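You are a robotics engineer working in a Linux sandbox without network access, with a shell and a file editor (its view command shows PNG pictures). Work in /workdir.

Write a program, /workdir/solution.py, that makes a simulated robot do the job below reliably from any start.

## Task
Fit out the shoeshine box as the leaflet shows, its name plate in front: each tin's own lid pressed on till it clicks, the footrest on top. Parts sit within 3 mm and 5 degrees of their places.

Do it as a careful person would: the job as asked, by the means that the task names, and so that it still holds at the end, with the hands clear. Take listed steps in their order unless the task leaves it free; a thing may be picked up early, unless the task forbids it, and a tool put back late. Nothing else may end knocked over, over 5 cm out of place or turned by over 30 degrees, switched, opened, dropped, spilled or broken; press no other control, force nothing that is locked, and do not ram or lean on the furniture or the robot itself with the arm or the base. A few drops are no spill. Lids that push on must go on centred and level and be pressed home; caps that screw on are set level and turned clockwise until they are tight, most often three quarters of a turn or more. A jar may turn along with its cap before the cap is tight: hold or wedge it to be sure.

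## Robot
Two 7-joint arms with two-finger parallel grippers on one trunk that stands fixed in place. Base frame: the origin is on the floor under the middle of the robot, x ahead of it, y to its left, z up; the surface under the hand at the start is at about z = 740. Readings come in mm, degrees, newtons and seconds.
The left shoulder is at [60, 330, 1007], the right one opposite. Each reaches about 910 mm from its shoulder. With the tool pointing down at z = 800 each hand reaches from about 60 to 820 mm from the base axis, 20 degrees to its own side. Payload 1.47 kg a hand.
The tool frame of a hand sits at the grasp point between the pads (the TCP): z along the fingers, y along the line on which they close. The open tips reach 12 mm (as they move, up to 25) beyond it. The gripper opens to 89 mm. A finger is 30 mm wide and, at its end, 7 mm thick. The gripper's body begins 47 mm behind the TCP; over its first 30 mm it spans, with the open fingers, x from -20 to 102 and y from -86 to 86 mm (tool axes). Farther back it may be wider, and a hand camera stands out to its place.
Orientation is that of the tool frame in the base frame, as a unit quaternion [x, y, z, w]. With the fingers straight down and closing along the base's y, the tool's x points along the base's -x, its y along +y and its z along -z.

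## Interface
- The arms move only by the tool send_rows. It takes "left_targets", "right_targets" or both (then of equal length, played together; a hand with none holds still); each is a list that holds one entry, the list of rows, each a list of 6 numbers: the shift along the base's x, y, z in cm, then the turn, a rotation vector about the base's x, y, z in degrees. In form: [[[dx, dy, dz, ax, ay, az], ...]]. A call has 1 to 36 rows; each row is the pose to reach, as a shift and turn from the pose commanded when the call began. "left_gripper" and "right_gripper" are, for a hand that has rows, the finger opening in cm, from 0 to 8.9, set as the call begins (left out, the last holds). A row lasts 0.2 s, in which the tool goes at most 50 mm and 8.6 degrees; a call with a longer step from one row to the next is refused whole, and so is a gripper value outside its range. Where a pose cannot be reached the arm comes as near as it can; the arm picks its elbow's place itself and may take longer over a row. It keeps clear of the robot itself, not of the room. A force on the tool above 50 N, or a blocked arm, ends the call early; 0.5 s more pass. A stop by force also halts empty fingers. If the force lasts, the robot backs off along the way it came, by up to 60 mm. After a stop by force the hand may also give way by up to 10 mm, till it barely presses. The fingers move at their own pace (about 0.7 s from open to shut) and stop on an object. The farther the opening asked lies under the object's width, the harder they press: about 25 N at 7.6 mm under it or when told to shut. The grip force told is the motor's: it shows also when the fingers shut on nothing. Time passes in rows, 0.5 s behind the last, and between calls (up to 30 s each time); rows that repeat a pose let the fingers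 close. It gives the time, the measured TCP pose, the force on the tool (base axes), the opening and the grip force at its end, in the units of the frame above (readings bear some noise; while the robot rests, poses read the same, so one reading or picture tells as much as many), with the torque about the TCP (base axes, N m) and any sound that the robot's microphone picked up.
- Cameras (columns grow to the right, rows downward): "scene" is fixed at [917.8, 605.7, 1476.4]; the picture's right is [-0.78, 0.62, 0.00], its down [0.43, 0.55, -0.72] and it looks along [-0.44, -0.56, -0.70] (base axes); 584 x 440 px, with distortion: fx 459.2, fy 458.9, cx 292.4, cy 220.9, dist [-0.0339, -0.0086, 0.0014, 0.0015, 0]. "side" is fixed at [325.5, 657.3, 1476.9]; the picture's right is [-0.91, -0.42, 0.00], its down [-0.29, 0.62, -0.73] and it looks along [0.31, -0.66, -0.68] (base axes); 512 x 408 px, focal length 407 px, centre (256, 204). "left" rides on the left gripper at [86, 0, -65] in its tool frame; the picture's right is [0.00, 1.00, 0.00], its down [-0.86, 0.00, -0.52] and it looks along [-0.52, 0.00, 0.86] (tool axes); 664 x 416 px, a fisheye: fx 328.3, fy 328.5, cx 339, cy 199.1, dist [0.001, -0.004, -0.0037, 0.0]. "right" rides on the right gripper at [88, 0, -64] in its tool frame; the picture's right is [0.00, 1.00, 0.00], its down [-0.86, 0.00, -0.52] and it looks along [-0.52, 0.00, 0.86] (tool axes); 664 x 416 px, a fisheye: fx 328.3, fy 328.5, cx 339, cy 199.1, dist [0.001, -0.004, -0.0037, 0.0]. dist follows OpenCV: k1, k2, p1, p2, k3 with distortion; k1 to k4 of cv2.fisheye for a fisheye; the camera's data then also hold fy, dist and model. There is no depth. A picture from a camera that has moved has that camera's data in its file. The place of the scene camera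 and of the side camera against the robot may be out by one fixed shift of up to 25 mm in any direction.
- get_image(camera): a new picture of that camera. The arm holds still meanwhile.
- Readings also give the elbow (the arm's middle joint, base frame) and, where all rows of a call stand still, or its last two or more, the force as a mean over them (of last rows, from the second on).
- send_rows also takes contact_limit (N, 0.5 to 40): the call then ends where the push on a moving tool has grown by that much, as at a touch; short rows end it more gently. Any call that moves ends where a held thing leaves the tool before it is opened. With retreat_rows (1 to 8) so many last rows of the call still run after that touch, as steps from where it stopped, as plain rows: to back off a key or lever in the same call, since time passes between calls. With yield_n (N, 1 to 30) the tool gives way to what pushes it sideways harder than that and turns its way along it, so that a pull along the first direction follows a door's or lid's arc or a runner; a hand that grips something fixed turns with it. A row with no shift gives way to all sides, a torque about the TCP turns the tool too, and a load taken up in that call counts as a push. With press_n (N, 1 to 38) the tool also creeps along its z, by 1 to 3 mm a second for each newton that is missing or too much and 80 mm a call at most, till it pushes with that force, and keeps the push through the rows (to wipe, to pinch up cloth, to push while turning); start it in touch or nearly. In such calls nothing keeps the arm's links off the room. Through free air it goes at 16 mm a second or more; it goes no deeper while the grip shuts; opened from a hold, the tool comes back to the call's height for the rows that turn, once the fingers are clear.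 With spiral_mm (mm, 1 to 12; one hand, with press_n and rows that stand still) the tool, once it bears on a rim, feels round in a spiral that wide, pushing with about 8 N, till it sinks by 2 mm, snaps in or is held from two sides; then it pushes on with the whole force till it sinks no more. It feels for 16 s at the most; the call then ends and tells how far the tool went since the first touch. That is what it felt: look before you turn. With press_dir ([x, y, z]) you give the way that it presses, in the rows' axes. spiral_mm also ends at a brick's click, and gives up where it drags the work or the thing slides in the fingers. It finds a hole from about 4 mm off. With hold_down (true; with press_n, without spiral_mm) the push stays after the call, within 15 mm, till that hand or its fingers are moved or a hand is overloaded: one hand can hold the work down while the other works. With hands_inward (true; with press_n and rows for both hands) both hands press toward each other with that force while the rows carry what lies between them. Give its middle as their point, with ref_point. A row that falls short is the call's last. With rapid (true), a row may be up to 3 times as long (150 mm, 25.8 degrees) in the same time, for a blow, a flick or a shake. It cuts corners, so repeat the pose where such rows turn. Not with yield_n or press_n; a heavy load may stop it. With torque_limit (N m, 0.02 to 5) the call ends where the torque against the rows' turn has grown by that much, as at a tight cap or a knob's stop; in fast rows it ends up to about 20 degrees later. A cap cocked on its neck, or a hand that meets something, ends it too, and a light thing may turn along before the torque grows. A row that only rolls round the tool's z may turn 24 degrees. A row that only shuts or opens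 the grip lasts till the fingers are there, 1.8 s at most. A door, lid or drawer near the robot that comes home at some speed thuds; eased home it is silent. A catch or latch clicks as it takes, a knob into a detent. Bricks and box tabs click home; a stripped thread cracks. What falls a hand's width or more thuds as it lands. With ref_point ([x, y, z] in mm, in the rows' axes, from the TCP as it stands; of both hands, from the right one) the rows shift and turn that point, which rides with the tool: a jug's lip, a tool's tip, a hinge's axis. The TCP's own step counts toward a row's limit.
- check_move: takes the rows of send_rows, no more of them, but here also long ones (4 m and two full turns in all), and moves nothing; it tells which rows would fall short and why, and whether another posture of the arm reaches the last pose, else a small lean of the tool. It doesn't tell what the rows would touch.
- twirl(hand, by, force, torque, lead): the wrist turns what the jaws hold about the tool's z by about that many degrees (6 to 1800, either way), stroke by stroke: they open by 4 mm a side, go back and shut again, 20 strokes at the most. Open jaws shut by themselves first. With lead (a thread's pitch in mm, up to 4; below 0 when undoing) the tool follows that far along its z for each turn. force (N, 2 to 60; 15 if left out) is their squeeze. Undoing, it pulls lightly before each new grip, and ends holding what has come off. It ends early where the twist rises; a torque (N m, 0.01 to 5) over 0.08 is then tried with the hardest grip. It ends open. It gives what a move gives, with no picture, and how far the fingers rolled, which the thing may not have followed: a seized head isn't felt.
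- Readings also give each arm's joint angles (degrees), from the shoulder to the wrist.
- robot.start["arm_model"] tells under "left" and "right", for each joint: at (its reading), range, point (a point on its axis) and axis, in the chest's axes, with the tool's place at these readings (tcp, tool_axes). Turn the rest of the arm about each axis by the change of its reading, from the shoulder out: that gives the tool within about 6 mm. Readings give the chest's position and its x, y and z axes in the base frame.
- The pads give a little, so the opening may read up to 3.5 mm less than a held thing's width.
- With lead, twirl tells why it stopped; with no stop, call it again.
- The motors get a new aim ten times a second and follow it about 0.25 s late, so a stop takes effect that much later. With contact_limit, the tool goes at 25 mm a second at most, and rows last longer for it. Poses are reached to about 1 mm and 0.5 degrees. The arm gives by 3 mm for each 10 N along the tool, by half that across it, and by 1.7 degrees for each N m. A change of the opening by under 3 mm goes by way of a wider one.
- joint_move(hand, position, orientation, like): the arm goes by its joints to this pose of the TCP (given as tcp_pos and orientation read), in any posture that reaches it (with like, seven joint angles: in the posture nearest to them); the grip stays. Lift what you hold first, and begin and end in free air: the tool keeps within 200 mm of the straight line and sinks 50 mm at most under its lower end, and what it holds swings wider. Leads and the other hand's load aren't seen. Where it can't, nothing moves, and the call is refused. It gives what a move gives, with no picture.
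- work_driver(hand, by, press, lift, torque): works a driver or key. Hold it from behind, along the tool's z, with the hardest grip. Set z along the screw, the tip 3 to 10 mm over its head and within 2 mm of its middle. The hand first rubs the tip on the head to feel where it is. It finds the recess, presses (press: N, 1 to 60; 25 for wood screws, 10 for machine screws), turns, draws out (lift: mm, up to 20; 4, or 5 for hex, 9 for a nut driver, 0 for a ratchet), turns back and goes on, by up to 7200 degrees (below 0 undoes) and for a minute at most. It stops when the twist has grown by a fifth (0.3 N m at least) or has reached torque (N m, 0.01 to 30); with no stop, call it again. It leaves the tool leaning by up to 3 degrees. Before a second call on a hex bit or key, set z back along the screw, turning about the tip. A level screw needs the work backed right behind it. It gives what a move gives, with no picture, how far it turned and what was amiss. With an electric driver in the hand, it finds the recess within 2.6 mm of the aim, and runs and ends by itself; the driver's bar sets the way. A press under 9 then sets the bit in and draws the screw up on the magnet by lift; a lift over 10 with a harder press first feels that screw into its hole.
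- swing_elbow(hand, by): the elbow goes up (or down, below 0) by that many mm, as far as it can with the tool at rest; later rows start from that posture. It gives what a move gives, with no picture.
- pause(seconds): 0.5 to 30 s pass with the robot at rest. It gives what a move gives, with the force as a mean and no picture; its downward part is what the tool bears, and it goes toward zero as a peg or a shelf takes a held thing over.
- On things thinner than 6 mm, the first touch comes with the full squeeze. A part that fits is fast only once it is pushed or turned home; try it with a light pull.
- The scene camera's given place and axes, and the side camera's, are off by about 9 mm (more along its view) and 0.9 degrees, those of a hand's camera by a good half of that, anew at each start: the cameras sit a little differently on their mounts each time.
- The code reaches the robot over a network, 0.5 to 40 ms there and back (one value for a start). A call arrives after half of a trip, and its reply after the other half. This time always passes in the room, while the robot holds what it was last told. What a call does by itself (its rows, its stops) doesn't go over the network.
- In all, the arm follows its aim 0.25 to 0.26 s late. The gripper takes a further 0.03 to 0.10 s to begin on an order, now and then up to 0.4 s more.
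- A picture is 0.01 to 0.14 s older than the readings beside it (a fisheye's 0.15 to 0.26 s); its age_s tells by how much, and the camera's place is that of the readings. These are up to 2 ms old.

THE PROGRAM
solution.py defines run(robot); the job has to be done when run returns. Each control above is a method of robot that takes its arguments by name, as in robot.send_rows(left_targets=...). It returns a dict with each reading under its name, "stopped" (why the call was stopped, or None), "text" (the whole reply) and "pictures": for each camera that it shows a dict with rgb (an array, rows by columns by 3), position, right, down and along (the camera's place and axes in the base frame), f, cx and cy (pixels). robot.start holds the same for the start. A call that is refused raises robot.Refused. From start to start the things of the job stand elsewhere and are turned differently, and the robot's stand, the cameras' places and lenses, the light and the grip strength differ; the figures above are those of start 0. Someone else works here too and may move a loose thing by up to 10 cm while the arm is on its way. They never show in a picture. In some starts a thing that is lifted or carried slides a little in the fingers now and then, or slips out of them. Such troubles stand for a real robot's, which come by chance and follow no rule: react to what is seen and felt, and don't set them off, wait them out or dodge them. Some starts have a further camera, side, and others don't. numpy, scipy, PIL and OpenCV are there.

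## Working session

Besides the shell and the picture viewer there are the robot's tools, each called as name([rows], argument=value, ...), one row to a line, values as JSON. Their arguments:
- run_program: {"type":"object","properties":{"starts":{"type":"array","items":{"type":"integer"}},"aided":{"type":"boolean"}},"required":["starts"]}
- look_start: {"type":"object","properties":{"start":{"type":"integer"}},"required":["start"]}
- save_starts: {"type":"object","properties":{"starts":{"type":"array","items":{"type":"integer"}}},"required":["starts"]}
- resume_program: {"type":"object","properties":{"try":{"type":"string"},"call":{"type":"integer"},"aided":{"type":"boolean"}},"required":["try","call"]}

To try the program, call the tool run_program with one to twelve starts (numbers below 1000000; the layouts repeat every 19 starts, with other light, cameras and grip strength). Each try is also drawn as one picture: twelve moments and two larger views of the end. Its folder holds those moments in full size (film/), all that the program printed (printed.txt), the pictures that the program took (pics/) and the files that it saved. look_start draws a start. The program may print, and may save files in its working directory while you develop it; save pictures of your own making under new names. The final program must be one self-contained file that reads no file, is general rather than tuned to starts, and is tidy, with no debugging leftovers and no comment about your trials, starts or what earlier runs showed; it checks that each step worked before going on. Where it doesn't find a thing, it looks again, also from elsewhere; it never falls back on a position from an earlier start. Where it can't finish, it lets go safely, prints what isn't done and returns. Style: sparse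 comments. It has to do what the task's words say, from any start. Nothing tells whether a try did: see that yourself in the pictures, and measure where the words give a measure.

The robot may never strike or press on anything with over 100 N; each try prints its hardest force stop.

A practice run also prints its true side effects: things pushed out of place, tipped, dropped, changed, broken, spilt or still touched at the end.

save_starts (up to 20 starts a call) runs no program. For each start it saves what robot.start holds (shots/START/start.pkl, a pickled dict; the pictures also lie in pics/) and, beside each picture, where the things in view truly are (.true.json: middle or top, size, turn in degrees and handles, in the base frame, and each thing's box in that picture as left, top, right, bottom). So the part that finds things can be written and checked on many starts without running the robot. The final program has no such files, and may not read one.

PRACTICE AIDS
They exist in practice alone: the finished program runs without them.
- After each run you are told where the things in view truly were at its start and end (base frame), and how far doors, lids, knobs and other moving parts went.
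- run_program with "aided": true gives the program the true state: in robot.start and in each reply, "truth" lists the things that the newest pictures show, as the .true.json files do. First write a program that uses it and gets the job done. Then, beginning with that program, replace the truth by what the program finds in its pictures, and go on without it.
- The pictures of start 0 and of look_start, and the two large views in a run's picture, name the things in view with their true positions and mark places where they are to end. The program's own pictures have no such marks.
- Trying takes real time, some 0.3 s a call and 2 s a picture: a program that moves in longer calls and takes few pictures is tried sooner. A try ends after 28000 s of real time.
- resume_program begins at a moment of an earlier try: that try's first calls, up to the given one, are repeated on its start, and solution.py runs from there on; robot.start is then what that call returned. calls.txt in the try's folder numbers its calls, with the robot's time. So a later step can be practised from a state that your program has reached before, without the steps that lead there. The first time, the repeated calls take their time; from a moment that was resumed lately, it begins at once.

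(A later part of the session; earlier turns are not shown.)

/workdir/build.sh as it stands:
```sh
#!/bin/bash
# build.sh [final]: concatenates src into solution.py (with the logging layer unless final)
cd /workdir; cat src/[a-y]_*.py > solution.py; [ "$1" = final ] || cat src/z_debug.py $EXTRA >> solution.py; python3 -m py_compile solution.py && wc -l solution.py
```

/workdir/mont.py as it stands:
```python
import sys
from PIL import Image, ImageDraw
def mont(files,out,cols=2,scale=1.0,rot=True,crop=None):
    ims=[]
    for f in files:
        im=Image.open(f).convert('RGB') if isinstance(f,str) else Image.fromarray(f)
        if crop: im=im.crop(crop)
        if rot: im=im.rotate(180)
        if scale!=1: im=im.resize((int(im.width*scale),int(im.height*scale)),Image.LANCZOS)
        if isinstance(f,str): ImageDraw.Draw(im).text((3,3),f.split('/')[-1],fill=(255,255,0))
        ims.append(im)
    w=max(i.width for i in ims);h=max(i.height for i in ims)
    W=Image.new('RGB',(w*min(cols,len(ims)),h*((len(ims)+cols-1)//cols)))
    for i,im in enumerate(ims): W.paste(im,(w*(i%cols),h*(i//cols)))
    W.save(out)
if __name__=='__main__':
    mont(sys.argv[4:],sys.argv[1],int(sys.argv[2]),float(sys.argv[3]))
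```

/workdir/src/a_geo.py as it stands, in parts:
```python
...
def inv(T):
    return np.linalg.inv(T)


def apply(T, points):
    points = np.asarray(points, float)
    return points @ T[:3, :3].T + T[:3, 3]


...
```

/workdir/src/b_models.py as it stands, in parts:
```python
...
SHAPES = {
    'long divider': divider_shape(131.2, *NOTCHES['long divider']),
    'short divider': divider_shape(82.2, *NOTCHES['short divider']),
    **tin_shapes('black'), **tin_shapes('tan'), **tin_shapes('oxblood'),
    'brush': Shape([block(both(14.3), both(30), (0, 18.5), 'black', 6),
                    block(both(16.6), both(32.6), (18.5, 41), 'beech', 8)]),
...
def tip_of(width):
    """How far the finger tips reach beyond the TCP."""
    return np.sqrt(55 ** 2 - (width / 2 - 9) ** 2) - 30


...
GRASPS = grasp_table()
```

```bash
cd /workdir && cat src/c_view.py | tail -n +331; cat src/z_debug.py; cat dev.py crop.py t30.py brief.sh sum.sh
```

```text
            agree = (c[at] * (dv * dv - du * du) - 2 * s[at] * du * dv) / (du * du + dv * dv + 1e-3)
            outline[near] += trust * np.bincount(i, agree * seen, len(near)) / np.maximum(drawn.sum(1), 1)
    return colour / (sight + 0.5), outline / (sight + 0.5), sight


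class Relief:
    """The height of the highest surface over each spot of the table."""
    STEP, LOW, SIZE = 1.0, np.array([0, -950]), (1250, 1900)

    def __init__(self, things):
        self.height = np.full(self.SIZE, TABLE_Z, np.float32)
        self.grown = {}
        for thing in things:
            if thing.tops[0] != thing.T.tobytes():
                thing.tops = thing.T.tobytes(), *self._tops(thing)
            window, tops = thing.tops[1:]
            self.height[window] = np.maximum(self.height[window], tops)

    def _tops(self, thing):
        cells = (apply(thing.T, thing.shape.corners)[:, :2] - self.LOW) / self.STEP
        low, high = (np.clip(v.astype(int), 0, self.SIZE) for v in (cells.min(0), cells.max(0) + 2))
        window = np.s_[low[0]:high[0], low[1]:high[1]]
        spots = np.mgrid[window].reshape(2, -1).T * self.STEP + self.LOW
        depth = cast([thing], np.c_[spots, np.full(len(spots), 1500)], np.tile(-Z, (len(spots), 1)))[0]
        return window, (1500 - depth).reshape(high - low).astype(np.float32)

    def under(self, points, margin=0):
        """Height below the points, with all things grown sideways by the margin (or shrunk)."""
        if margin not in self.grown:
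            shape = cv2.MORPH_ELLIPSE if margin < 10 else cv2.MORPH_RECT
            disc = cv2.getStructuringElement(shape, (2 * abs(margin) + 1,) * 2)
            self.grown[margin] = (cv2.dilate if margin > 0 else cv2.erode)(self.height, disc)
        i, j = (np.clip((points[..., k] - self.LOW[k]) / self.STEP + 0.5, 0, self.SIZE[k] - 1).astype(int) for k in (0, 1))
        return self.grown[margin][i, j]

    def lift(self, poses, points, margin, headroom):
        """How far each pose must rise for its points to clear everything."""
        points = placed(poses.astype(np.float32), points.astype(np.float32))
        return np.maximum((self.under(points, margin) + headroom - points[..., 2]).max(-1), 0)

    def rested(self, shape, poses):
        """The poses, raised or lowered till the shape touches what is below it."""
        points = placed(poses, shape.surface[::len(shape.surface) // 220 + 1])
        poses = poses.copy()
        poses[:, 2, 3] += (self.under(points, -2) - points[..., 2]).max(1)
        return poses

    def settled(self, shape, T):
        """The pose, tilted and lowered till the shape's middle is as low as it can get."""
        for limit in (0.12, 0.06, 0.02):
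            points, middle = apply(T, np.r_[shape.corners, shape.surface]), apply(T, shape.centre)
            gap = points[:, 2] - self.under(points, -1)
            near = (gap > -7) & (gap < 4 + 2 * limit * shape.radius)
            if not near.any():
                break
            levers = np.c_[np.ones(near.sum()), points[near, :2] - middle[:2]]
            lift, a, b = linprog([1, 0, 0], -levers, gap[near], bounds=[(-12, 30), both(limit), both(limit)]).x
            T = nudged(T, np.array([0, 0, lift, np.degrees(b), -np.degrees(a), 0]), middle)
        return T


def search(shape, lies, views, relief, region, seeds, count=3):
    """The likeliest poses of a shape within the region, by trial and selection; without lies, in any turn."""
    chance = np.random.default_rng(1)
    tried = [np.zeros((0, 4, 4))]
    for view in views:
        everywhere = np.arange(len(view.cells))
        for material in np.unique(shape.faces[:, 7]).astype(int):
            faces = shape.faces[shape.faces[:, 7] == material]
            fresh = (view.gain(material, everywhere) > 1) & (view.depth > 60) & (view.depth < 520)
            fresh = cv2.erode(fresh.astype(np.uint8).reshape(view.rgb[::2, ::2].shape[:2]), np.ones((2, 2)))
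            at = np.flatnonzero(fresh)
            spots = view.eye + view.grid[at] * view.depth[at, None]
            inside = region(spots)
            if not inside.any():
                continue
            n = int(seeds / len(views) * (0.2 + faces[:, 6].sum() / shape.faces[:, 6].sum()))
            k = chance.choice(np.flatnonzero(inside), n)
            R = Rotation.from_quat(chance.normal(size=(n, 4))).as_matrix()
            if lies:
                usual = rot(np.outer(chance.random(n) * 360, Z)) @ chance.choice(lies, n)
                R[np.arange(n) % 4 > 0] = usual[np.arange(n) % 4 > 0]
            face = np.einsum('nij,nj->ni', R, faces[chance.integers(len(faces), size=n), :3])
            rise = face[:, 2] - (R[:, 2] @ shape.corners.T).min(1)
            rays = view.grid[at[k]]
            tried.append(pose(spots[k] - rays * (rise / np.maximum(-rays[:, 2], 0.3))[:, None] - face, R))
    poses, kept = np.concatenate(tried), []
    for stage, (size, detail) in enumerate(((1, 0.3), (0.7, 0.3), (0.5, 0.5), (0.35, 0.5), (0.25, 0.5), (0.15, 1), (0.1, 1), (0, 1))):
        poses = relief.rested(shape, poses)
        centres = placed(poses, shape.centre[None])[:, 0]
        poses, centres = poses[region(centres)], centres[region(centres)]
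        if not len(poses):
            return []
        colour, outline, _ = rate(shape, poses, views, detail)
        order, kept = np.argsort(-colour - 4 * outline), []
        marks = np.c_[centres, poses[:, :3, 2] * (0 if lies else 30)]
        while len(order) and len(kept) < (max(count + 2, int(40 * size)) if size else count):
            kept.append(order[0])
            order = order[np.linalg.norm(marks[order] - marks[order[0]], axis=1) > 12]
        n = 70 if size else 1
        stride = chance.normal(size=(len(kept), n, 6)) * size * chance.random((len(kept), n, 1)) * 2
        stride[:, 0] = 0
        stride[..., 3:5] *= chance.random((len(kept), n, 1)) < (0.4 if lies else 1)
        R = Rotation.from_rotvec(stride[..., 3:].reshape(-1, 3) * (0.25, 0.25, min(0.6, 16 / shape.radius))).as_matrix()
        about = np.repeat(centres[kept], n, 0)
        poses = pose(about + 9 * stride[..., :3].reshape(-1, 3) - np.einsum('nij,nj->ni', R, about), R) @ np.repeat(poses[kept], n, 0)
    return list(poses)


def find_box(views, known):
    """The rough place of the box on the board."""
    for view in views:
        view.set_backdrop(known)
    best = np.array([600.0, 0, 0])
    for span, count in (((200, 300, 30), (21, 31, 5)), ((20, 20, 10), (9, 9, 9)), ((5, 5, 2.5), (7, 7, 5))):
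        axes = [np.linspace(b - s, b + s, n) for b, s, n in zip(best, span, count)]
        x, y, yaw = np.reshape(np.meshgrid(*axes), (3, -1))
        poses = pose(np.c_[x, y, np.full(len(x), BOARD_Z)], rot(np.outer(yaw, Z)))
        colour, outline, sight = rate(BOX, poses, views, 0.5)
        k = np.argmax((colour + 4 * outline) * (sight + 0.5))
        best = x[k], y[k], yaw[k]
    return poses[k]


def calibrate(box, views):
    """Finds how each hand camera sits on its mount, and the box with it."""
    mounts = list({id(v.mount): v.mount for v in views}.values())
    shifts = np.mgrid[-18:19:2, -18:19:2, -15:16:5].reshape(3, -1).T
    rows, misses = [], []
    for view in views:
        view.set_backdrop([])
        edges = view.edges_in_sight(box, [])[0]
        if len(edges) < 150:
            continue
        axes, R = np.linalg.svd([box.centre - view.eye])[2][::-1].T, view.T[:3, :3]
        best = shifts[rate(BOX, pose(shifts @ axes.T) @ box.T, [view], 0.5, edges)[1].argmax()]
        row = np.zeros((3, 2 + 6 * len(mounts)))
        k = 2 + 6 * [id(m) for m in mounts].index(id(view.mount))
        row[:, :2] = np.eye(3, 2)
        row[:, k:k + 6] = -np.c_[R, np.radians(np.cross(R.T, box.centre - view.eye)).T]
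        rows.append(axes.T @ row * [[1], [1], [0.4]])
        misses.append(best * (1, 1, 0.4))
    if len(rows) < 3:
        return 0.0
    rows, misses = np.concatenate(rows), np.concatenate(misses)
    prior, change = np.diag(1.5 / np.r_[10, 10, np.tile(MOUNT_SPREAD, len(mounts))] ** 2), np.zeros(rows.shape[1])
    for scale in (20, 10, 5, 3, 2, 2):
        w = 1 / (1 + ((misses - rows @ change) / scale) ** 2)
        change = np.linalg.solve(rows.T @ (rows * w[:, None]) + prior, rows.T @ (w * misses))
    box.T = pose((*change[:2], 0)) @ box.T
    for k, mount in enumerate(mounts):
        mount += change[2 + 6 * k:8 + 6 * k]
    for view in views:
        view.place()
    return fit(box, views, [], (4, 3, 2, 1.5, 1, 1), RESTING, mounts=mounts)


def jiggled(thing, views, slack, axes, about):
    """The pose near a thing's own that the views bear out best, by trial and selection."""
    chance, steps = np.random.default_rng(3), np.zeros((1, 6))
    for size in (1, 0.7, 0.5, 0.4, 0.3, 0.2):
        steps = np.r_[steps, chance.choice(steps, 400) + chance.normal(size=(400, 6)) * size]
        shift, R = (steps * slack)[:, :3] @ axes.T, rot((steps * slack)[:, 3:] @ axes.T)
        poses = pose(about + shift - R @ about, R) @ thing.T
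        colour, outline, _ = rate(thing.shape, poses, views, 0.6)
        best = np.argsort(0.01 * np.linalg.norm(steps, axis=1) - outline - 0.1 * colour)[:15]
        steps = steps[best]
    return poses[best[0]]


def slid(thing, views):
    """A long thing's pose, shifted lengthwise to where its ends show best."""
    shape, axis = thing.shape, np.ptp(thing.shape.corners, axis=0).argmax()
    poses = thing.T @ pose(np.outer(np.arange(-30, 31), np.eye(3)[axis]))
    colour, outline, _ = rate(shape, poses, views)
    ends = rate(shape, poses, views, edges=shape.edges[abs(shape.edges[:, 3 + axis]) < 0.5])[1]
    return poses[np.argmax(outline + 0.1 * colour + 0.4 * ends)]


def measure_closely(thing, views, others):
    """Measures a thing, and tries whether it leans on something or lies further along."""
    results = [(measure(thing, views, others), thing.T)]
    if results[0][0] < 0.48:
        size = np.ptp(thing.shape.corners, axis=0)
        slack = np.r_[3, 3, 3, np.degrees(10 / np.sqrt(size @ size - size ** 2))]
        thing.T = jiggled(thing, views, slack, thing.T[:3, :3], thing.centre)
        results.append((0.8 * fit(thing, views, others, (2, 1.5, 1)), thing.T))
    if thing.shape.radius > 60:
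        thing.T = max(results, key=lambda result: result[0])[1]
        thing.T = slid(thing, views)
        results.append((0.98 * measure(thing, views, others), thing.T))
    support, thing.T = max(results, key=lambda result: result[0])
    return support


def fit_in_hand(part, tool, views):
    """Finds how a held part has slid or swung between the pads."""
    for view in views:
        view.set_backdrop([])
    part.T = jiggled(part, views, np.array([2, 0, 3, 0, 6, 0]), tool[:3, :3], apply(tool, Z * 12))
    return fit(part, views, [], (2, 1.5, 1), IN_HAND, tool[:3, :3])


def belief(thing, views, support):
    """One figure for how surely the thing is where it is thought to be; above 1 it is there."""
    colour, outline, sight = (v[0] for v in rate(thing.shape, thing.T[None], views))
    return 0.25 * min(colour, 2.5) + 1.5 * outline + support * min(1, 0.4 + sight) + thing.shape.radius / 700 - 0.1


def overlap(a, b):
    """Whether two things reach well into each other."""
    for u, v in ((a, b), (b, a)):
        if u.name in SHAPES:
            inside = u.shape.faces[:, :3] - 3 * u.shape.faces[:, 3:6]
            if (v.shape.material_at(apply(inv(v.T) @ u.T, inside), -0.5) >= 0).mean() > 0.06:
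                return True
    return False


def identify(missing, views, known, region, hints, bar=1.0):
    """Places as many of the missing things as the views show, the surest first; returns those."""
    found, leads, many = [], {}, len(missing) > 3
    while len(found) < len(missing):
        for view in views:
            view.set_backdrop(known + found)
        relief = Relief(known + found)
        for name in {t.name for t in missing if t not in found and not leads.get(t.name)}:
            leads[name] = []
            poses = hints(name)
            for lies, seeds in [(LIES[name.split()[-1]], 3500 if many else 12000)] + [(None, 20000)] * (not many):
                poses += search(SHAPES[name], lies, views, relief, region, seeds)
            for T in poses:
                lead = Thing(name, SHAPES[name], T)
                leads[name].append((belief(lead, views, measure(lead, views, known + found)), lead))
        count = len(found)
        for score, lead in sorted(sum(leads.values(), []), key=lambda pair: -pair[0]):
            waiting = [t for t in missing if t.name == lead.name and t not in found]
            if score > bar and waiting and not any(overlap(lead, t) for t in known + found):
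                tell_ends(lead, views, known + found)
                waiting[0].T, waiting[0].score = lead.T, score
                found.append(waiting[0])
        if len(found) == count:
            break
        leads = {}
    return found


# ======== practice-only logging
import pickle, time, traceback
np.set_printoptions(precision=1, suppress=True, linewidth=220)
LOG = open('log.txt', 'w'); META = []; TRUTH = []; STATE = {'calls': 0}; T0 = time.time()
def log(*a):
    print(*a, file=LOG, flush=True)
def kind_of(n):
    for k, v in (('lid', None), ('tin', None), ('post', 'post'), ('brush', 'brush'), ('bottle', 'bottle'), ('dauber', 'dauber'), ('box', 'box')):
        if k in n and (k != 'tin' or n.endswith('tin')): return v or n.split()[1] + ' ' + k
    return n
def err(t, T=None):
    T = t.T if T is None else T
    if T is None: return 'lost'
    c = apply(T, t.shape.centre if 'closed' not in t.name else Z * 18); L = [u for u in TRUTH if kind_of(u['name']) == (t.name if 'closed' not in t.name else t.name[7:-3] + 'lid') and u['centre'][1] > -790]
    if not L: return f'at {c}'
    u = min(L, key=lambda u: np.linalg.norm(c - u['centre']))
    s = f"err {c - u['centre']} tilt {angle(T[:3, 2], Z):.1f}/{u['tilt']}"
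    if t.kind not in ROUND and u['tilt'] < 10: s += ' yaw %.1f' % (wrap(2 * (heading(T[:3, 0]) - u['yaw'] - 90 * (t.kind != 'post'))) / 2)
    return s
def extra(r):
    return [l[:200] for l in r['text'].split('\n') if l.strip() and not any(k in l for k in ('clock', 'tcp_pos', 'orientation', 'ft_force', '_moment', 'gripper_width', 'grip_force', 'joint angles', '_elbow', 'chest', 'joints allow', 'mean force', 'as much as was asked'))]
class Spy:
    def __init__(s, robot): s.r = robot; s.start = robot.start; s.Refused = robot.Refused; TRUTH[:] = robot.start.get('truth') or []
    def __getattr__(s, name):
        def call(**kw):
            STATE['calls'] += 1; r = getattr(s.r, name)(**kw)
            if 'snap' in r['text']: log('   snap in', name, STATE['calls'])
            if name == 'get_image':
                if r.get('truth') is not None:
                    names = {u['name'] for u in r['truth']}
                    TRUTH[:] = r['truth'] + [u for u in TRUTH if u['name'] not in names]
            elif name == 'check_move':
                if 'short' in r['text'] or STATE.setdefault('cm', 0) < 1: log('   check_move', repr(r['text'][:500])); STATE['cm'] = 1
            elif [l for l in extra(r) if 'heard: snap' not in l]:
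                h = kw.get('hand') or ('left' if 'left_targets' in kw else 'right')
                log('   !', STATE['calls'], h, np.array(r[h + '_tcp_pos']), 'J', np.round(r[h + '_joint angles']), extra(r))
            return r
        return call
def trace(cls, name, after, before=None):
    old = getattr(cls, name) if cls else globals()[name]
    def new(*a, **k):
        b = before(*a, **k) if before else None
        r = old(*a, **k); after(r, b, *a, **k); return r
    setattr(cls, name, new) if cls else globals().__setitem__(name, new)
def _photo(v, b, arm):
    job = STATE['job']
    META.append(dict(side=arm.side, tool=arm.tool, width=arm.width, mount=arm.mount, call=STATE['calls'], truth=list(TRUTH), held=arm.held and arm.held.name,
                     things=[(t.name, t.T) for t in (job.bench, job.box, *job.seats)], cam={k: x for k, x in v.picture.items() if k != 'rgb'}))
trace(Arm, 'photo', _photo)
trace(Job, '__init__', lambda r, b, job, robot: STATE.update(job=job))
trace(None, 'calibrate', lambda r, b, box, views: log('calibrate %.2f' % r, box.T[:3, 3], err(box), [a.mount for a in STATE['job'].arms]))
trace(None, 'identify', lambda r, b, missing, *a, **k: [log('  found' if t in r else '  MISSING', t.name, *(('%.2f' % t.score, t.centre.round(), err(t)) if t in r else ())) for t in missing])
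trace(None, 'belief', lambda r, b, t, v, sup: STATE.update(belief='belief %.2f support %.2f' % (r, sup)))
trace(None, 'fit', lambda r, b, t, *a, **k: STATE.update(fits=STATE.get('fits', [])[-3:] + [(r, t, t.T)]))
trace(Job, 'attend', lambda *a, **k: None, lambda job, part: log(f'== {part.name}{" ASIDE" * (part in job.aside)} pic {len(META)} call {STATE["calls"]} t {time.time() - T0:.0f}'))
trace(Job, 'review', lambda r, b, job: log(' reviewed; struck', [t.name for t in b - job.fitted]), lambda job: (log('== review pic', len(META), 'call', STATE['calls']), set(job.fitted))[1])
trace(Job, 'confirm', lambda r, b, job, part, views: log(' confirm', r, STATE['belief'], err(part)))
trace(Job, 'still_there', lambda r, b, job, part, views: log('  still_there', part.name, r, STATE['belief'], err(part)), lambda *a: STATE.update(belief='unseen'))
trace(Job, 'box_in', lambda r, b, job, views: log('  box %d views %.2f' % (len(views), r[1]), 'moved', (r[0].T - job.box.T)[:2, 3], err(r[0])))
trace(Job, 'check_seat', lambda r, b, job, part, views, lim: log(' seat', part.name, r, 'support %.2f %.2f' % tuple(f[0] for f in STATE['fits'][-2:]), 'off', np.array(offset(part, job.goal(part))), err(part)))
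def _hold(r, b, job, arm, views):
    f = STATE['fits'][-1]
    log('  hold', 'prior', err(arm.held, b), *(('| fit %.2f' % f[0], err(arm.held, f[2]), 'taken' if arm.held.T is not b else '') if f[1].name == arm.held.name else ()), 'pic', len(META) - 1)
trace(Job, 'check_hold', _hold, lambda job, arm, views: (STATE.update(fits=[(0, job.box, None)]), arm.held.T)[1])
def _plan(plan, b, job, part, goal):
    if not plan: return log(' NO PLAN')
    a, gap = plan.pose_at(plan.start); n = plan.next_pose()
    log(' plan', plan.arm.side, 'cost %.1f' % plan.cost, 'w', plan.grasp.width, 'gap', gap, 'at', plan.grasp.T[:3, 3], 'tilt %.0f>%.0f' % (angle(a[:3, 2], -Z), angle(n[:3, 2], -Z)), 'az %.0f' % heading(n[:3, 0]), 'wrist', np.round(plan.arm.wrist(a)), np.round(plan.arm.wrist(n)), 'goal' if plan.move.T is goal else type(plan.move).__name__)
trace(Job, 'plan_pick', _plan)
def J(arm): return np.round(arm.latest[arm.side + '_joint angles'])
trace(Job, 'close_on', lambda r, b, job, arm, part, tool, g: log('  gripped %.1f' % arm.width, 'hover support %.2f' % b, 'call', STATE['calls']), lambda *a: STATE['fits'][-1][0])
trace(Arm, 'insert', lambda r, b, arm, tool, entry: log('  inserted', r, (arm.tool - tool)[:3, 3], 'calls', STATE['calls'] - b, 'from call', b), lambda *a: STATE['calls'])
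trace(Arm, 'set_down', lambda r, b, arm, tool: log('  set_down', r, (arm.tool - tool)[:3, 3], 'calls', STATE['calls'] - b), lambda *a: STATE['calls'])
trace(Arm, 'push', lambda r, b, arm, tool, f: log('  pushed', r, (arm.tool - tool)[:3, 3], 'calls', STATE['calls'] - b), lambda *a: STATE['calls'])
trace(Job, 'press', lambda r, b, job, part: log('  PRESS', part.name, r))
trace(Job, 'lose', lambda r, b, job, part: log(' LOST', part.name, 'last fit %.2f' % STATE['fits'][-1][0], 'pic', len(META) - 1, 'call', STATE['calls']))
trace(Job, 'easiest', lambda r, b, job, tools, cost: log('  easiest', r[0] and (r[0].side, 'cost %.1f' % cost[r[1]], 'tilt %.0f' % angle(tools[r[1], :3, 2], -Z), tools[r[1], :3, 3]), 'of', np.isfinite(cost).sum()))
trace(Job, 'lift_clear', lambda r, b, job, part: log('  LIFTCLEAR', part.name, r))
trace(Job, 'drag_clear', lambda r, b, job, part: log('  DRAG', part.name, r, (part.T - b)[:3, 3]), lambda job, part: part.T)
trace(Job, 'hand_over', lambda r, b, job, *a: log('  handed over'))
_init = Trouble.__init__
Trouble.__init__ = lambda s, *a: (log(' TROUBLE', *a, 'call', STATE['calls'], 'pic', len(META) - 1), _init(s, *a))[1]
_run = run
def run(robot):
    try:
        _run(Spy(robot))
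    except Exception:
        log(traceback.format_exc()); print(traceback.format_exc()[-1500:])
    finally:
        log('end t %.0f cpu %.0f calls %d pics %d' % (time.time() - T0, time.process_time(), STATE['calls'], len(META))); pickle.dump(META, open('meta.pkl', 'wb'))
import glob,pickle,time,sys
for f in sorted(glob.glob('/workdir/src/[a-y]_*.py')): exec(compile(open(f).read(),f,'exec'))
from PIL import Image
from mont import mont
RUN={s:glob.glob(f'/workdir/runs/00[78]_start{s}')[0] for s in range(19,38)}
def load(d,mounts=None,uniq=True):
    S=pickle.load(open(d+'/shots.pkl','rb')); mounts=mounts or {'left':np.zeros(6),'right':np.zeros(6)}; V=[]
    for p in S:
        if uniq and V and np.linalg.norm(V[-1].tool[:3,3]-p['tcp'][0])<4 : continue
        V.append(View(p,mounts[p['hand']],pose(*p['tcp']),p['width'])); V[-1].side=p['hand']; V[-1].tag=p['tag']
    return V,mounts
def truths(V):
    d={}
    for v in V:
        for t in v.picture['truth'] or []: d.update({(t['name'],tuple(t['centre'])):t} if kind_of(t['name']) in [*SHAPES,'box'] and (t['name']!='post') and t['centre'][1]>-760 else {})
    return list(d.values())
def draw(v,things,others=(),s=2,crop=None,col=(0,255,255)):
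    im=np.clip(v.rgb*(1.1),0,255).astype(np.uint8); im=cv2.resize(im,None,fx=s,fy=s,interpolation=cv2.INTER_CUBIC)
    for t in things:
        _,px,n=v.edges_in_sight(t,list(others))
        for p,k in zip(px,n):
            q=(p+.5)*s-.5; d=np.array([-k[1],k[0]])*1.0
            cv2.line(im,tuple(np.round((q-d)*16).astype(int)),tuple(np.round((q+d)*16).astype(int)),col,1,cv2.LINE_AA,4)
    if crop is not None:
        c,r=crop; c=(v.project(np.array([c],float))[0]*s).astype(int); im=np.pad(im,((2*r,2*r),(2*r,2*r),(0,0)))
        c=np.clip(c,-r,np.array(im.shape[1::-1])-3*r-1); im=im[c[1]+r:c[1]+3*r,c[0]+r:c[0]+3*r]
    return im
np.set_printoptions(precision=2,suppress=True,linewidth=170)
def kind_of(n):
    for k,v in (('lid',None),('tin',None),('post','post'),('brush','brush'),('bottle','bottle'),('dauber','dauber'),('box','box')):
        if k in n and (k!='tin' or n.endswith('tin')): return v or n.split()[1]+' '+k
    return n
def true_thing(t):
    """pose from truth when it is unambiguous, else None"""
    k=kind_of(t['name'])
    if k not in SHAPES: return None
    sh=SHAPES[k]
    if k=='post':
        if t['tilt']==90: R=rot(0,0,t['yaw'])@rot(90,0,0)
        elif t['tilt']==0: R=rot(0,0,t['yaw'])
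        else: return None
    elif t['tilt']==0: R=rot(0,0,t['yaw']+90)
    else: return None
    return Thing(k,sh,pose(np.array(t['centre'])-R@sh.centre,R))
def loadrun(d):
    """views of a run of the real program; .meta holds the state at the time"""
    if not d.startswith('/'): d=glob.glob(f'/workdir/runs/{d}*')[0]
    M=pickle.load(open(d+'/meta.pkl','rb')); P=[p for p in sorted(glob.glob(d+'/pics/*.png'),key=lambda p:int(p.split('/')[-1].split('_')[0])) if '/000_' not in p]
    assert len(P)==len(M),(len(P),len(M))
    class L:
        cache={}
        def __len__(s): return len(M)
        def __getitem__(s,k):
            if k not in s.cache:
                m=M[k]; v=View(dict(m['cam'],rgb=np.array(Image.open(P[k]).convert('RGB'))),m['mount'],m['tool'],m['width']); v.meta=m; s.cache[k]=v
            return s.cache[k]
    return L()
def scene(m):
    return [Thing(n,{'bench':BENCH,'box':BOX}.get(n) or SHAPES[n],T) for n,T in m['things'] if T is not None]
def save(im,name): Image.fromarray(im).save('/workdir/v/'+name)
"""crop.py RUN name at k1 k2 ... : crops round the believed pose (state at picture 'at') of the thing nearest..."""
exec(open('/workdir/dev.py').read())
a=sys.argv[1:]; V=loadrun(a[0]); ims=[]
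for item in a[2:]:
    at,ks=item.split(':'); S=scene(V[int(at)].meta)
    for k in map(int,ks.split(',')):
        v=V[k]; P=[t for t in S if a[1] in t.name]; p=min(P,key=lambda t:angle(t.centre-v.eye,v.T[:3,2]))
        im=draw(v,P,S,2,(p.centre,220)).copy(); cv2.putText(im,str(k),(5,20),0,0.7,(255,255,255),2); ims.append(im)
while len(ims)%3 and len(ims)>3: ims.append(ims[0]*0)
save(np.concatenate([np.concatenate(ims[i:i+3],1) for i in range(0,len(ims),3)],0),'a.png')
exec(open('/workdir/dev.py').read())
src=open('/workdir/src/z_debug.py').read(); exec(src[src.index('def err('):src.index('def extra')])
V=loadrun(sys.argv[1]); name=sys.argv[2]; ks=eval(sys.argv[3]); views=[V[k] for k in ks]; m=views[-1].meta; TRUTH=m['truth']
S=scene(m); bench=S[0]
def region(p):
    dx,dy,_=(p-bench.T[:3,3]).T
    return (abs(dy)<585)&(dx>-440)&(dx<330)
for v in views: v.set_backdrop(S)
t=time.time()
for T in search(SHAPES[name],None,views,Relief(S),region,20000):
    p=Thing(name,SHAPES[name],T); print('lead',err(p),np.ravel(rate(p.shape,T[None],views)))
    s=measure(p,views,S); print('   measure %.2f b %.2f'%(s,belief(p,views,s)),err(p),np.ravel(rate(p.shape,p.T[None],views)),[o.name for o in S if overlap(p,o)])
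    p.T=T; s=measure_closely(p,views,S); print('   closely %.2f b %.2f'%(s,belief(p,views,s)),err(p),np.ravel(rate(p.shape,p.T[None],views)),[o.name for o in S if overlap(p,o)])
print(time.time()-t)
#!/bin/bash
# brief.sh RUN from to : compact log
grep -vE "^  box |^ seat .* True|still_there .* True|check_move|^== review|reviewed; struck \[\]|^ LOST|slipped out|^  gripped|set_down True.* calls [12]$|inserted True.*calls [1-5] " runs/$1*/log.txt | sed -E 's/ wrist .*\] ([a-zA-Z]+)$/ \1/; s/ gap [0-9.]+ at \[[^]]*\]//; s/ confirm/ c/; s/belief/b/; s/support/s/g; s/ call [0-9]+ t [0-9]+//; s/ +/ /g; s/ box \[.*//' | cut -c1-${4:-170} | sed -n "$2,$3p"
#!/bin/bash
for d in /workdir/runs/$1*; do echo "--- $(basename $d)"; grep -E "TROUBLE|STAGED|HOPELESS|LIFTCLEAR|DRAG|LOST|False|MISSING|PRESS|   !|NO PLAN|ASIDE|handed|Traceback|Error|end t|struck \['|calls [0-9][0-9] |found [a-z ]* (0\.|1\.[01])|Meeting|Stances|would fall|check_move .*short" $d/log.txt | cut -c1-${2:-200} | head -${3:-40}; done
```

```bash
cd /workdir && ./build.sh && sed -n 20,60p runs/024_start77/log.txt | cut -c1-220; echo ......; grep -n "bottle" runs/024_start77/log.txt | head -30 | cut -c1-200; cat exp/drops.py
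```

```text
2055 solution.py
 plan right cost 0.2 w 6 gap 7.0 at [ 0.  72.  48.7] tilt 0>0 az 90 wrist [ 27.  65. -83.] [160.  45. -81.] goal
  gripped 6.2 hover support 0.74 call 68
 STAGED long divider [ 737. -168.  846.] box [ 616. -167.]
 TROUBLE the long divider slipped out of the fingers call 72 pic 25
 LOST long divider last fit 0.74 pic 25 call 72
  found long divider 1.86 [ 727. -169.  759.] err [-0.2 -0.4 -0.5] tilt 70.4/66
  still_there post True belief 1.45 support 0.61 err [-0.1 -0.4 -0.1] tilt 69.4/70
== review pic 29 call 78
  box 6 views 0.70 moved [0.5 0. ] err [ 0.2 -0.3 -0. ] tilt 0.0/0 yaw 0.0
 reviewed; struck []
== long divider pic 35 call 90 t 583
 confirm True belief 1.82 support 0.62 err [-0.4 -0.3 -0.5] tilt 70.4/66
 NO PLAN
  easiest None of 0
  LIFTCLEAR long divider False
  easiest ('right', 'cost 1.0', 'tilt 15', array([ 727.8, -169.3,  790.6])) of 57
  DRAG long divider False [0. 0. 0.]
 HOPELESS there is no way to take hold of the long divider pic 37 call 97
== short divider pic 38 call 97 t 611
 confirm True belief 1.45 support 0.70 err [ 0.5 -0.2 -0. ] tilt 0.0/0 yaw 0.1
 plan right cost 0.1 w 6 gap 7.0 at [ 0.  30.  48.7] tilt 0>0 az 0 wrist [23. 66. 73.] [125.  49.  11.] goal
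  gripped 5.8 hover support 0.85 call 109
 STAGED short divider [ 732. -503.  817.] box [ 616. -167.]
 TROUBLE the short divider slipped out of the fingers call 113 pic 41
 LOST short divider last fit 0.85 pic 41 call 113
  found short divider 1.65 [ 731. -503.  769.] err [ 0.1 -0.2 -0. ] tilt 0.0/0 yaw -0.0
  still_there brush True belief 1.19 support 0.58 err [-0.4 -0.5 -0.5] tilt 0.0/0 yaw 0.3
  still_there post True belief 1.58 support 0.64 err [-0.1 -0.4 -0.1] tilt 69.4/70
== review pic 45 call 119
  box 6 views 0.71 moved [-0.  0.] err [ 0.2 -0.3 -0. ] tilt 0.0/0 yaw 0.0
 seat long divider False support 0.11 0.14 off [112.   70.4] err [-0.4 -0.3 -0.5] tilt 70.4/66
 reviewed; struck ['long divider']
== short divider pic 51 call 131 t 684
 confirm True belief 1.49 support 0.71 err [ 0.1 -0.6 -0. ] tilt 0.0/0 yaw 0.0
 plan right cost 0.1 w 6 gap 7.0 at [ 0.  30.  48.7] tilt 0>0 az 0 wrist [23. 67. 73.] [125.  49.  11.] goal
  gripped 6.1 hover support 0.82 call 143
  hold prior err [ 0.3  0.2 -0. ] tilt 0.0/0 yaw -0.1 pic 55
  box 1 views 0.67 moved [ 0.1 -0.2] err [ 0.3 -0.5 -0. ] tilt 0.0/0 yaw 0.1
  inserted True [-0.2  0.1  0. ] calls 3 from call 153
== short divider pic 56 call 158 t 722
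  box 3 views 0.70 moved [-0.2  0.1] err [-0.  -0.2 -0. ] tilt 0.0/0 yaw 0.1
......
13:  found bottle 1.59 [306. -34. 786.] err [-0.  -0.7  0. ] tilt 0.0/0
360:== bottle pic 282 call 901 t 2005
364: STAGED bottle [450. -88. 841.] box [ 616. -167.]
365: TROUBLE the bottle slipped out of the fingers call 917 pic 285
366: LOST bottle last fit 0.78 pic 285 call 917
367:  found bottle 1.56 [366. -89. 757.] err [-0.4 -0.9 -0.1] tilt 90.0/90
381:== bottle pic 295 call 935 t 2072
384: TROUBLE the fingers missed the bottle call 949 pic 298
385:== bottle pic 299 call 949 t 2090
388: TROUBLE the fingers missed the bottle call 964 pic 302
389:== bottle pic 303 call 964 t 2107
392: TROUBLE the fingers missed the bottle call 979 pic 306
393:== bottle pic 307 call 979 t 2125
396: TROUBLE the fingers missed the bottle call 996 pic 310
397:== bottle pic 311 call 996 t 2145
400: TROUBLE the fingers missed the bottle call 1014 pic 314
401:== bottle pic 315 call 1014 t 2166
404: TROUBLE the fingers missed the bottle call 1029 pic 318
405:== bottle pic 319 call 1029 t 2184
408: TROUBLE the fingers missed the bottle call 1046 pic 322
409:== bottle pic 323 call 1046 t 2203
412: TROUBLE the fingers missed the bottle call 1066 pic 326
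413:== bottle pic 327 call 1066 t 2224
416: TROUBLE the fingers missed the bottle call 1086 pic 330
417:== bottle pic 331 call 1086 t 2246
420: TROUBLE the fingers missed the bottle call 1106 pic 334
421:== bottle pic 335 call 1106 t 2269
424: TROUBLE the fingers missed the bottle call 1126 pic 338
425:== bottle pic 339 call 1126 t 2294
428: TROUBLE the fingers missed the bottle call 1146 pic 342

# ======== practice only: lets each part fall once, to exercise the recovery
DROPPED, GIVEN, RNG = set(), set(), np.random.default_rng()
KINDS = globals().get('KINDS') or LIES
_travel = Arm.travel
def travel(arm, end, relief, **options):
    part = arm.held
    if part and part not in DROPPED and part.kind in KINDS and np.linalg.norm((end - arm.tool)[:3, 3]) > 60:
        DROPPED.add(part)
        poses = [arm.tool]
        for T in arm.route(arm.tool, end, relief) + [end]: poses += arm.line(poses[-1], T, 30)
        k = max(1, int(len(poses) * (RNG.uniform(0.05, 0.4) if RNG.random() < 0.65 else RNG.uniform(0.4, 0.95))))
        arm.go(poses[1:k + 1], 45); arm.held = None
        log(' STAGED', part.name, part.centre.round(), 'box', STATE['job'].box.T[:2, 3].round())
        arm.send(poses[k:k + 3], **arm.opening(arm.width + 14))
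        raise Dropped(part)
    return _travel(arm, end, relief, **options)
Arm.travel = travel
_adv = Job.advance
def advance(job):
    before = Counter(job.moves)
    try:
        r = _adv(job); job.fitted |= GIVEN; return r
    except Hopeless as h:
        part = next(iter(job.moves - before)); log(' HOPELESS', h, 'pic', len(META) - 1, 'call', STATE['calls'])
        if part is None or len(GIVEN) > 4: raise
        for arm in job.arms:
            if arm.held: arm.feel(raised(arm.tool, TABLE_Z - arm.tool[2, 3])); arm.let_go(6)
        GIVEN.add(part); job.fitted.add(part); job.aside = [t for t in job.aside if t is not part]
        if part.T is None: part.T = pose((100, 900, 0))
        return True
Job.advance = advance
```

```bash
cd /workdir && sed -n 381,392p runs/024_start77/log.txt | cut -c1-220; OMP_NUM_THREADS=1 python3 crop.py 024_start77 bottle 298:295,296,298 302:299,300,302
```

```text
== bottle pic 295 call 935 t 2072
 confirm True belief 1.64 support 0.67 err [-0.1 -1.  -0.1] tilt 90.0/90
 plan right cost 4.1 w 26 gap 7.0 at [20.   0.  81.4] tilt 31>60 az 105 wrist [417.  40. -81.] [  58.   86. -133.] goal
 TROUBLE the fingers missed the bottle call 949 pic 298
== bottle pic 299 call 949 t 2090
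 confirm True belief 1.69 support 0.69 err [-0.2  0.  -0.1] tilt 90.0/90
 plan right cost 4.1 w 26 gap 7.0 at [20.   0.  81.4] tilt 31>60 az 105 wrist [416.  40. -81.] [  58.   86. -133.] goal
 TROUBLE the fingers missed the bottle call 964 pic 302
== bottle pic 303 call 964 t 2107
 confirm True belief 1.70 support 0.70 err [ 0.4 -0.8 -0.1] tilt 90.0/90
 plan right cost 4.1 w 26 gap 7.0 at [20.   0.  81.4] tilt 31>60 az 105 wrist [418.  39. -82.] [  58.   86. -133.] goal
 TROUBLE the fingers missed the bottle call 979 pic 306
```

View /workdir/v/a.png

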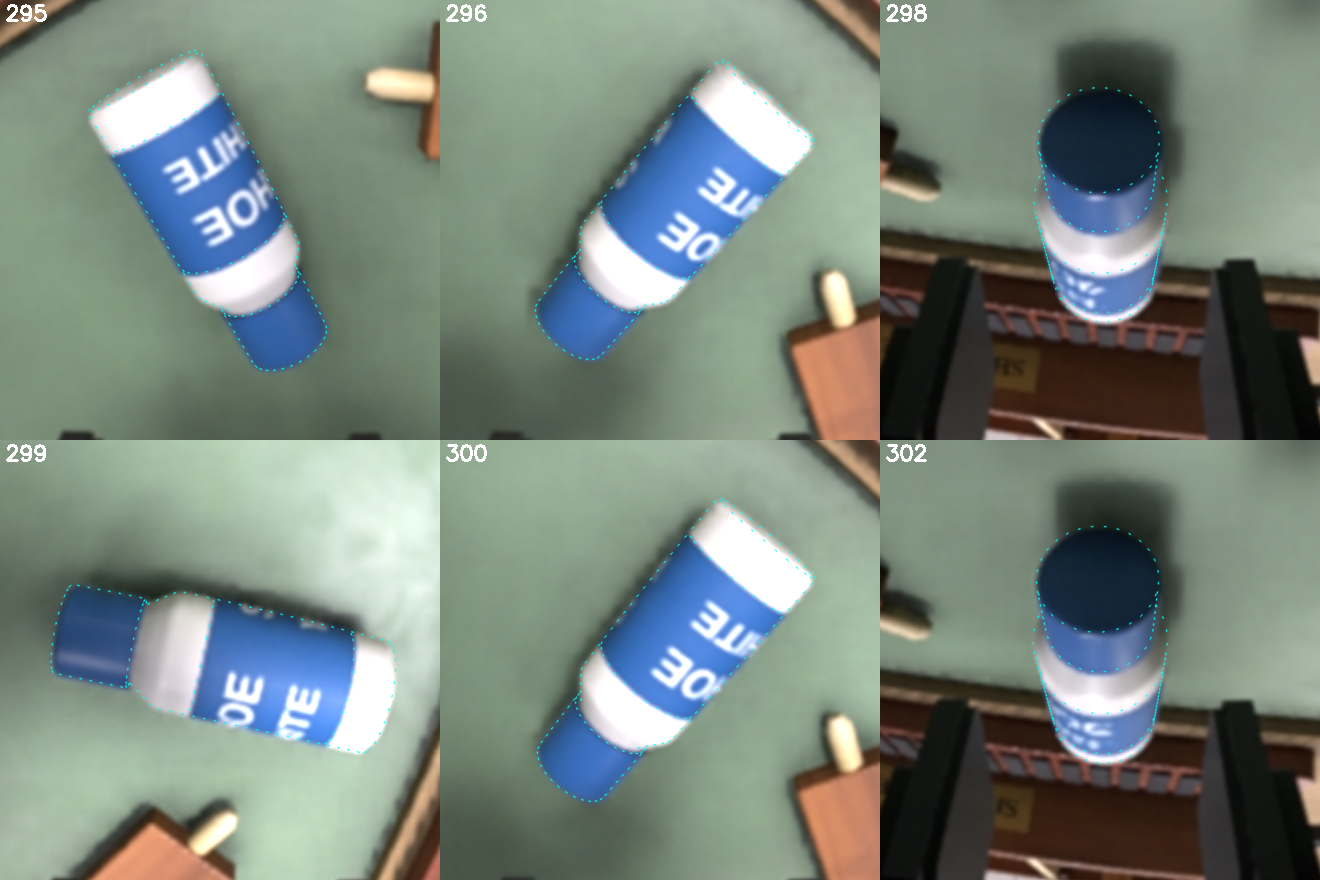

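```bash
cd /workdir && ls runs/024_start77 | head; sed -n 938,952p runs/024_start77/calls.txt | cut -c1-300
```

```text
calls.txt
film
film.png
log.txt
meta.pkl
pics
printed.txt
solution.py
938 1797.8 s send_rows
939 1797.8 s get_image
940 1801.3 s send_rows
941 1801.4 s get_image
942 1802.6 s check_move
943 1802.6 s check_move
944 1806.6 s send_rows
945 1806.6 s get_image
946 1809.2 s send_rows
947 1810.1 s send_rows
948 1811.2 s send_rows
949 1812.5 s send_rows
950 1816.5 s send_rows
951 1816.5 s get_image
952 1820.1 s send_rows
```

```bash
cd /workdir && for d in runs/0{16,17,18,19,20,21,22,23,24}*; do grep -A4 "^== bottle" $d/log.txt 2>/dev/null | grep -A1 "^ plan" | grep -v "^--" | sed -E 's/ wrist.*//; s/hover.*//' | paste - - | head -3 | sed "s|^|$(basename $d)|" ; done | cut -c1-170 | head -50
```

```text
016_start57 plan left cost 1.2 w 26 gap 7.0 at [ -0.6   0.  104. ] tilt 30>30 az -75	  gripped 26.8 
016_start60 plan left cost 1.1 w 26 gap 7.0 at [  1.1   0.  102.9] tilt 15>15 az 90	  gripped 26.4 
016_start65 plan left cost 0.5 w 26 gap 7.0 at [ -1.1   0.  102.9] tilt 15>15 az -60	  gripped 26.5 
017_start58 plan right cost 0.3 w 26 gap 7.0 at [ 0.   0.  99.9] tilt 0>0 az 15	  gripped 26.9 
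017_start59 plan left cost 1.9 w 26 gap 7.0 at [ -0.6   0.  104. ] tilt 30>30 az -75	  gripped 26.8 
017_start61 plan left cost 2.3 w 26 gap 7.0 at [ -7.    0.  103.2] tilt 45>45 az 75	  gripped 26.5 
017_start62 plan left cost 0.6 w 26 gap 7.0 at [ -1.1   0.  102.9] tilt 15>15 az -75	  gripped 26.5 
017_start67 plan left cost 0.7 w 26 gap 7.0 at [  1.1   0.  102.9] tilt 15>15 az 75	  gripped 26.5 
017_start68 plan left cost 8.2 w 34 gap 7.0 at [14.4  0.  30. ] tilt 6>45 az 75	 LOST bottle last fit 0.10 pic 110 call 531
017_start68 plan left cost 8.3 w 34 gap 7.0 at [14.4  0.  30. ] tilt 9>45 az 75	  gripped 33.8 
018_start39 plan right cost 0.3 w 26 gap 7.0 at [ 0.   0.  99.9] tilt 0>0 az 15	  gripped 26.6 
018_start42 plan left cost 2.3 w 26 gap 7.0 at [ -7.    0.  103.2] tilt 45>45 az 75	  gripped 26.7 
018_start67 plan left cost 0.7 w 26 gap 7.0 at [  1.1   0.  102.9] tilt 15>15 az 75	  gripped 26.9 
019_start63 plan left cost 3.4 w 26 gap 7.0 at [19.2  0.  89. ] tilt 46>45 az -90	  gripped 26.8 
019_start63 plan left cost 3.2 w 34 gap 7.0 at [17.9  0.  56.7] tilt 46>45 az -75	  gripped 33.8 
019_start66 plan left cost 0.4 w 26 gap 7.0 at [ -1.1   0.  102.9] tilt 15>15 az -60	  gripped 26.6 
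019_start66 plan left cost 0.3 w 26 gap 7.0 at [ -1.1   0.  102.9] tilt 15>15 az -60	  gripped 26.4 
019_start69 plan left cost 0.7 w 26 gap 7.0 at [  1.1   0.  102.9] tilt 15>15 az -75	  gripped 27.1 
019_start69 plan right cost 1.5 w 26 gap 7.0 at [ -7.    0.  103.2] tilt 15>45 az -75	  gripped 26.6 
023_start70 plan right cost 0.8 w 26 gap 7.0 at [ 0.   0.  99.9] tilt 0>0 az 15	  gripped 26.8 
023_start71 plan left cost 1.4 w 26 gap 7.0 at [ -0.6   0.  104. ] tilt 30>30 az -75	  gripped 26.4 
023_start72 plan left cost 1.9 w 26 gap 7.0 at [  0.6   0.  104. ] tilt 30>30 az -75	  gripped 26.4 
023_start73 plan left cost 0.7 w 26 gap 7.0 at [ -1.1   0.  102.9] tilt 15>15 az -75	  gripped 26.3 
023_start74 plan left cost 0.8 w 26 gap 7.0 at [ -1.1   0.  102.9] tilt 15>15 az -60	  gripped 26.7 
023_start74 plan left cost 0.7 w 26 gap 7.0 at [ -1.1   0.  102.9] tilt 15>15 az -60	  gripped 27.1 
023_start75 plan left cost 3.5 w 26 gap 7.0 at [19.2  0.  89. ] tilt 45>45 az -90	  gripped 26.7 
023_start75 plan right cost 0.0 w 26 gap 7.0 at [ 0.   0.  99.9] tilt 0>0 az 15	
024_start76 plan left cost 1.2 w 26 gap 7.0 at [ -0.6   0.  104. ] tilt 30>30 az -75	  gripped 26.7 
024_start76 plan left cost 0.7 w 26 gap 7.0 at [ -1.1   0.  102.9] tilt 15>15 az -75	  gripped 26.5 
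024_start76 plan right cost 0.2 w 26 gap 7.0 at [ -1.1   0.  102.9] tilt 15>15 az 45	
024_start77 plan right cost 0.3 w 26 gap 7.0 at [ 0.   0.  99.9] tilt 0>0 az 15	  gripped 27.0 
024_start77 plan right cost 4.1 w 26 gap 7.0 at [20.   0.  81.4] tilt 31>60 az 105	 TROUBLE the fingers missed the bottle call 949 pic 298
024_start77 plan right cost 4.1 w 26 gap 7.0 at [20.   0.  81.4] tilt 31>60 az 105	 TROUBLE the fingers missed the bottle call 964 pic 302
024_start78 plan left cost 1.9 w 26 gap 7.0 at [ -0.6   0.  104. ] tilt 30>30 az -75	  gripped 26.4 
024_start78 plan left cost 3.4 w 26 gap 7.0 at [-14.    0.  100.4] tilt 33>60 az -90	  gripped 26.7 
024_start79 plan left cost 1.1 w 26 gap 7.0 at [  1.1   0.  102.9] tilt 15>15 az 90	  gripped 26.3 
024_start79 plan left cost 0.9 w 26 gap 7.0 at [ -1.1   0.  102.9] tilt 15>15 az -75	  gripped 26.5 
024_start80 plan left cost 2.3 w 26 gap 7.0 at [ -7.    0.  103.2] tilt 45>45 az 75	  gripped 26.5 
024_start80 plan left cost 3.3 w 34 gap 7.0 at [17.9  0.  56.7] tilt 45>45 az -75	  gripped 33.7 
024_start81 plan left cost 0.6 w 26 gap 7.0 at [  1.1   0.  102.9] tilt 15>15 az -75	  gripped 26.3 
024_start81 plan left cost 3.9 w 26 gap 7.0 at [ 14.    0.  100.4] tilt 10>60 az -105	  gripped 26.8 
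024_start81 plan right cost 0.5 w 26 gap 7.0 at [ -1.1   0.  102.9] tilt 15>15 az 60	
```

```bash
cd /workdir && cat > /tmp/t1.py <<'E'
exec(open('/workdir/dev.py').read())
for name,gs in GRASPS.items():
    if 'tan' in name or 'oxblood' in name: continue
    sh=SHAPES[name]; P=np.r_[sh.edges[:,:3],sh.faces[:,:3]]
    for g in gs[::2]:
        p=apply(inv(g.T),P); tip=tip_of(g.width)
        on=(abs(p[:,0])<15)&(p[:,2]<tip)&(p[:,2]>tip-45)
        w=np.ptp(p[on,1]) if on.any() else 0
        on2=(abs(p[:,0])<14)&(p[:,2]<tip-1)&(p[:,2]>tip-30)
        w2=np.ptp(p[on2,1]) if on2.any() else 0
        if abs(w-g.width)>1.0 or abs(w2-g.width)>1.0: print(name,g.width,'%.1f %.1f'%(w,w2),g.T[:3,3].round(1),g.T[:3,2].round(2))
E
OMP_NUM_THREADS=1 python3 /tmp/t1.py
```

```text
bottle 26 33.1 31.9 [20.   0.  81.4] [-0.87  0.   -0.5 ]
bottle 26 33.6 33.6 [18.9  0.  80.9] [-0.97  0.   -0.26]
```

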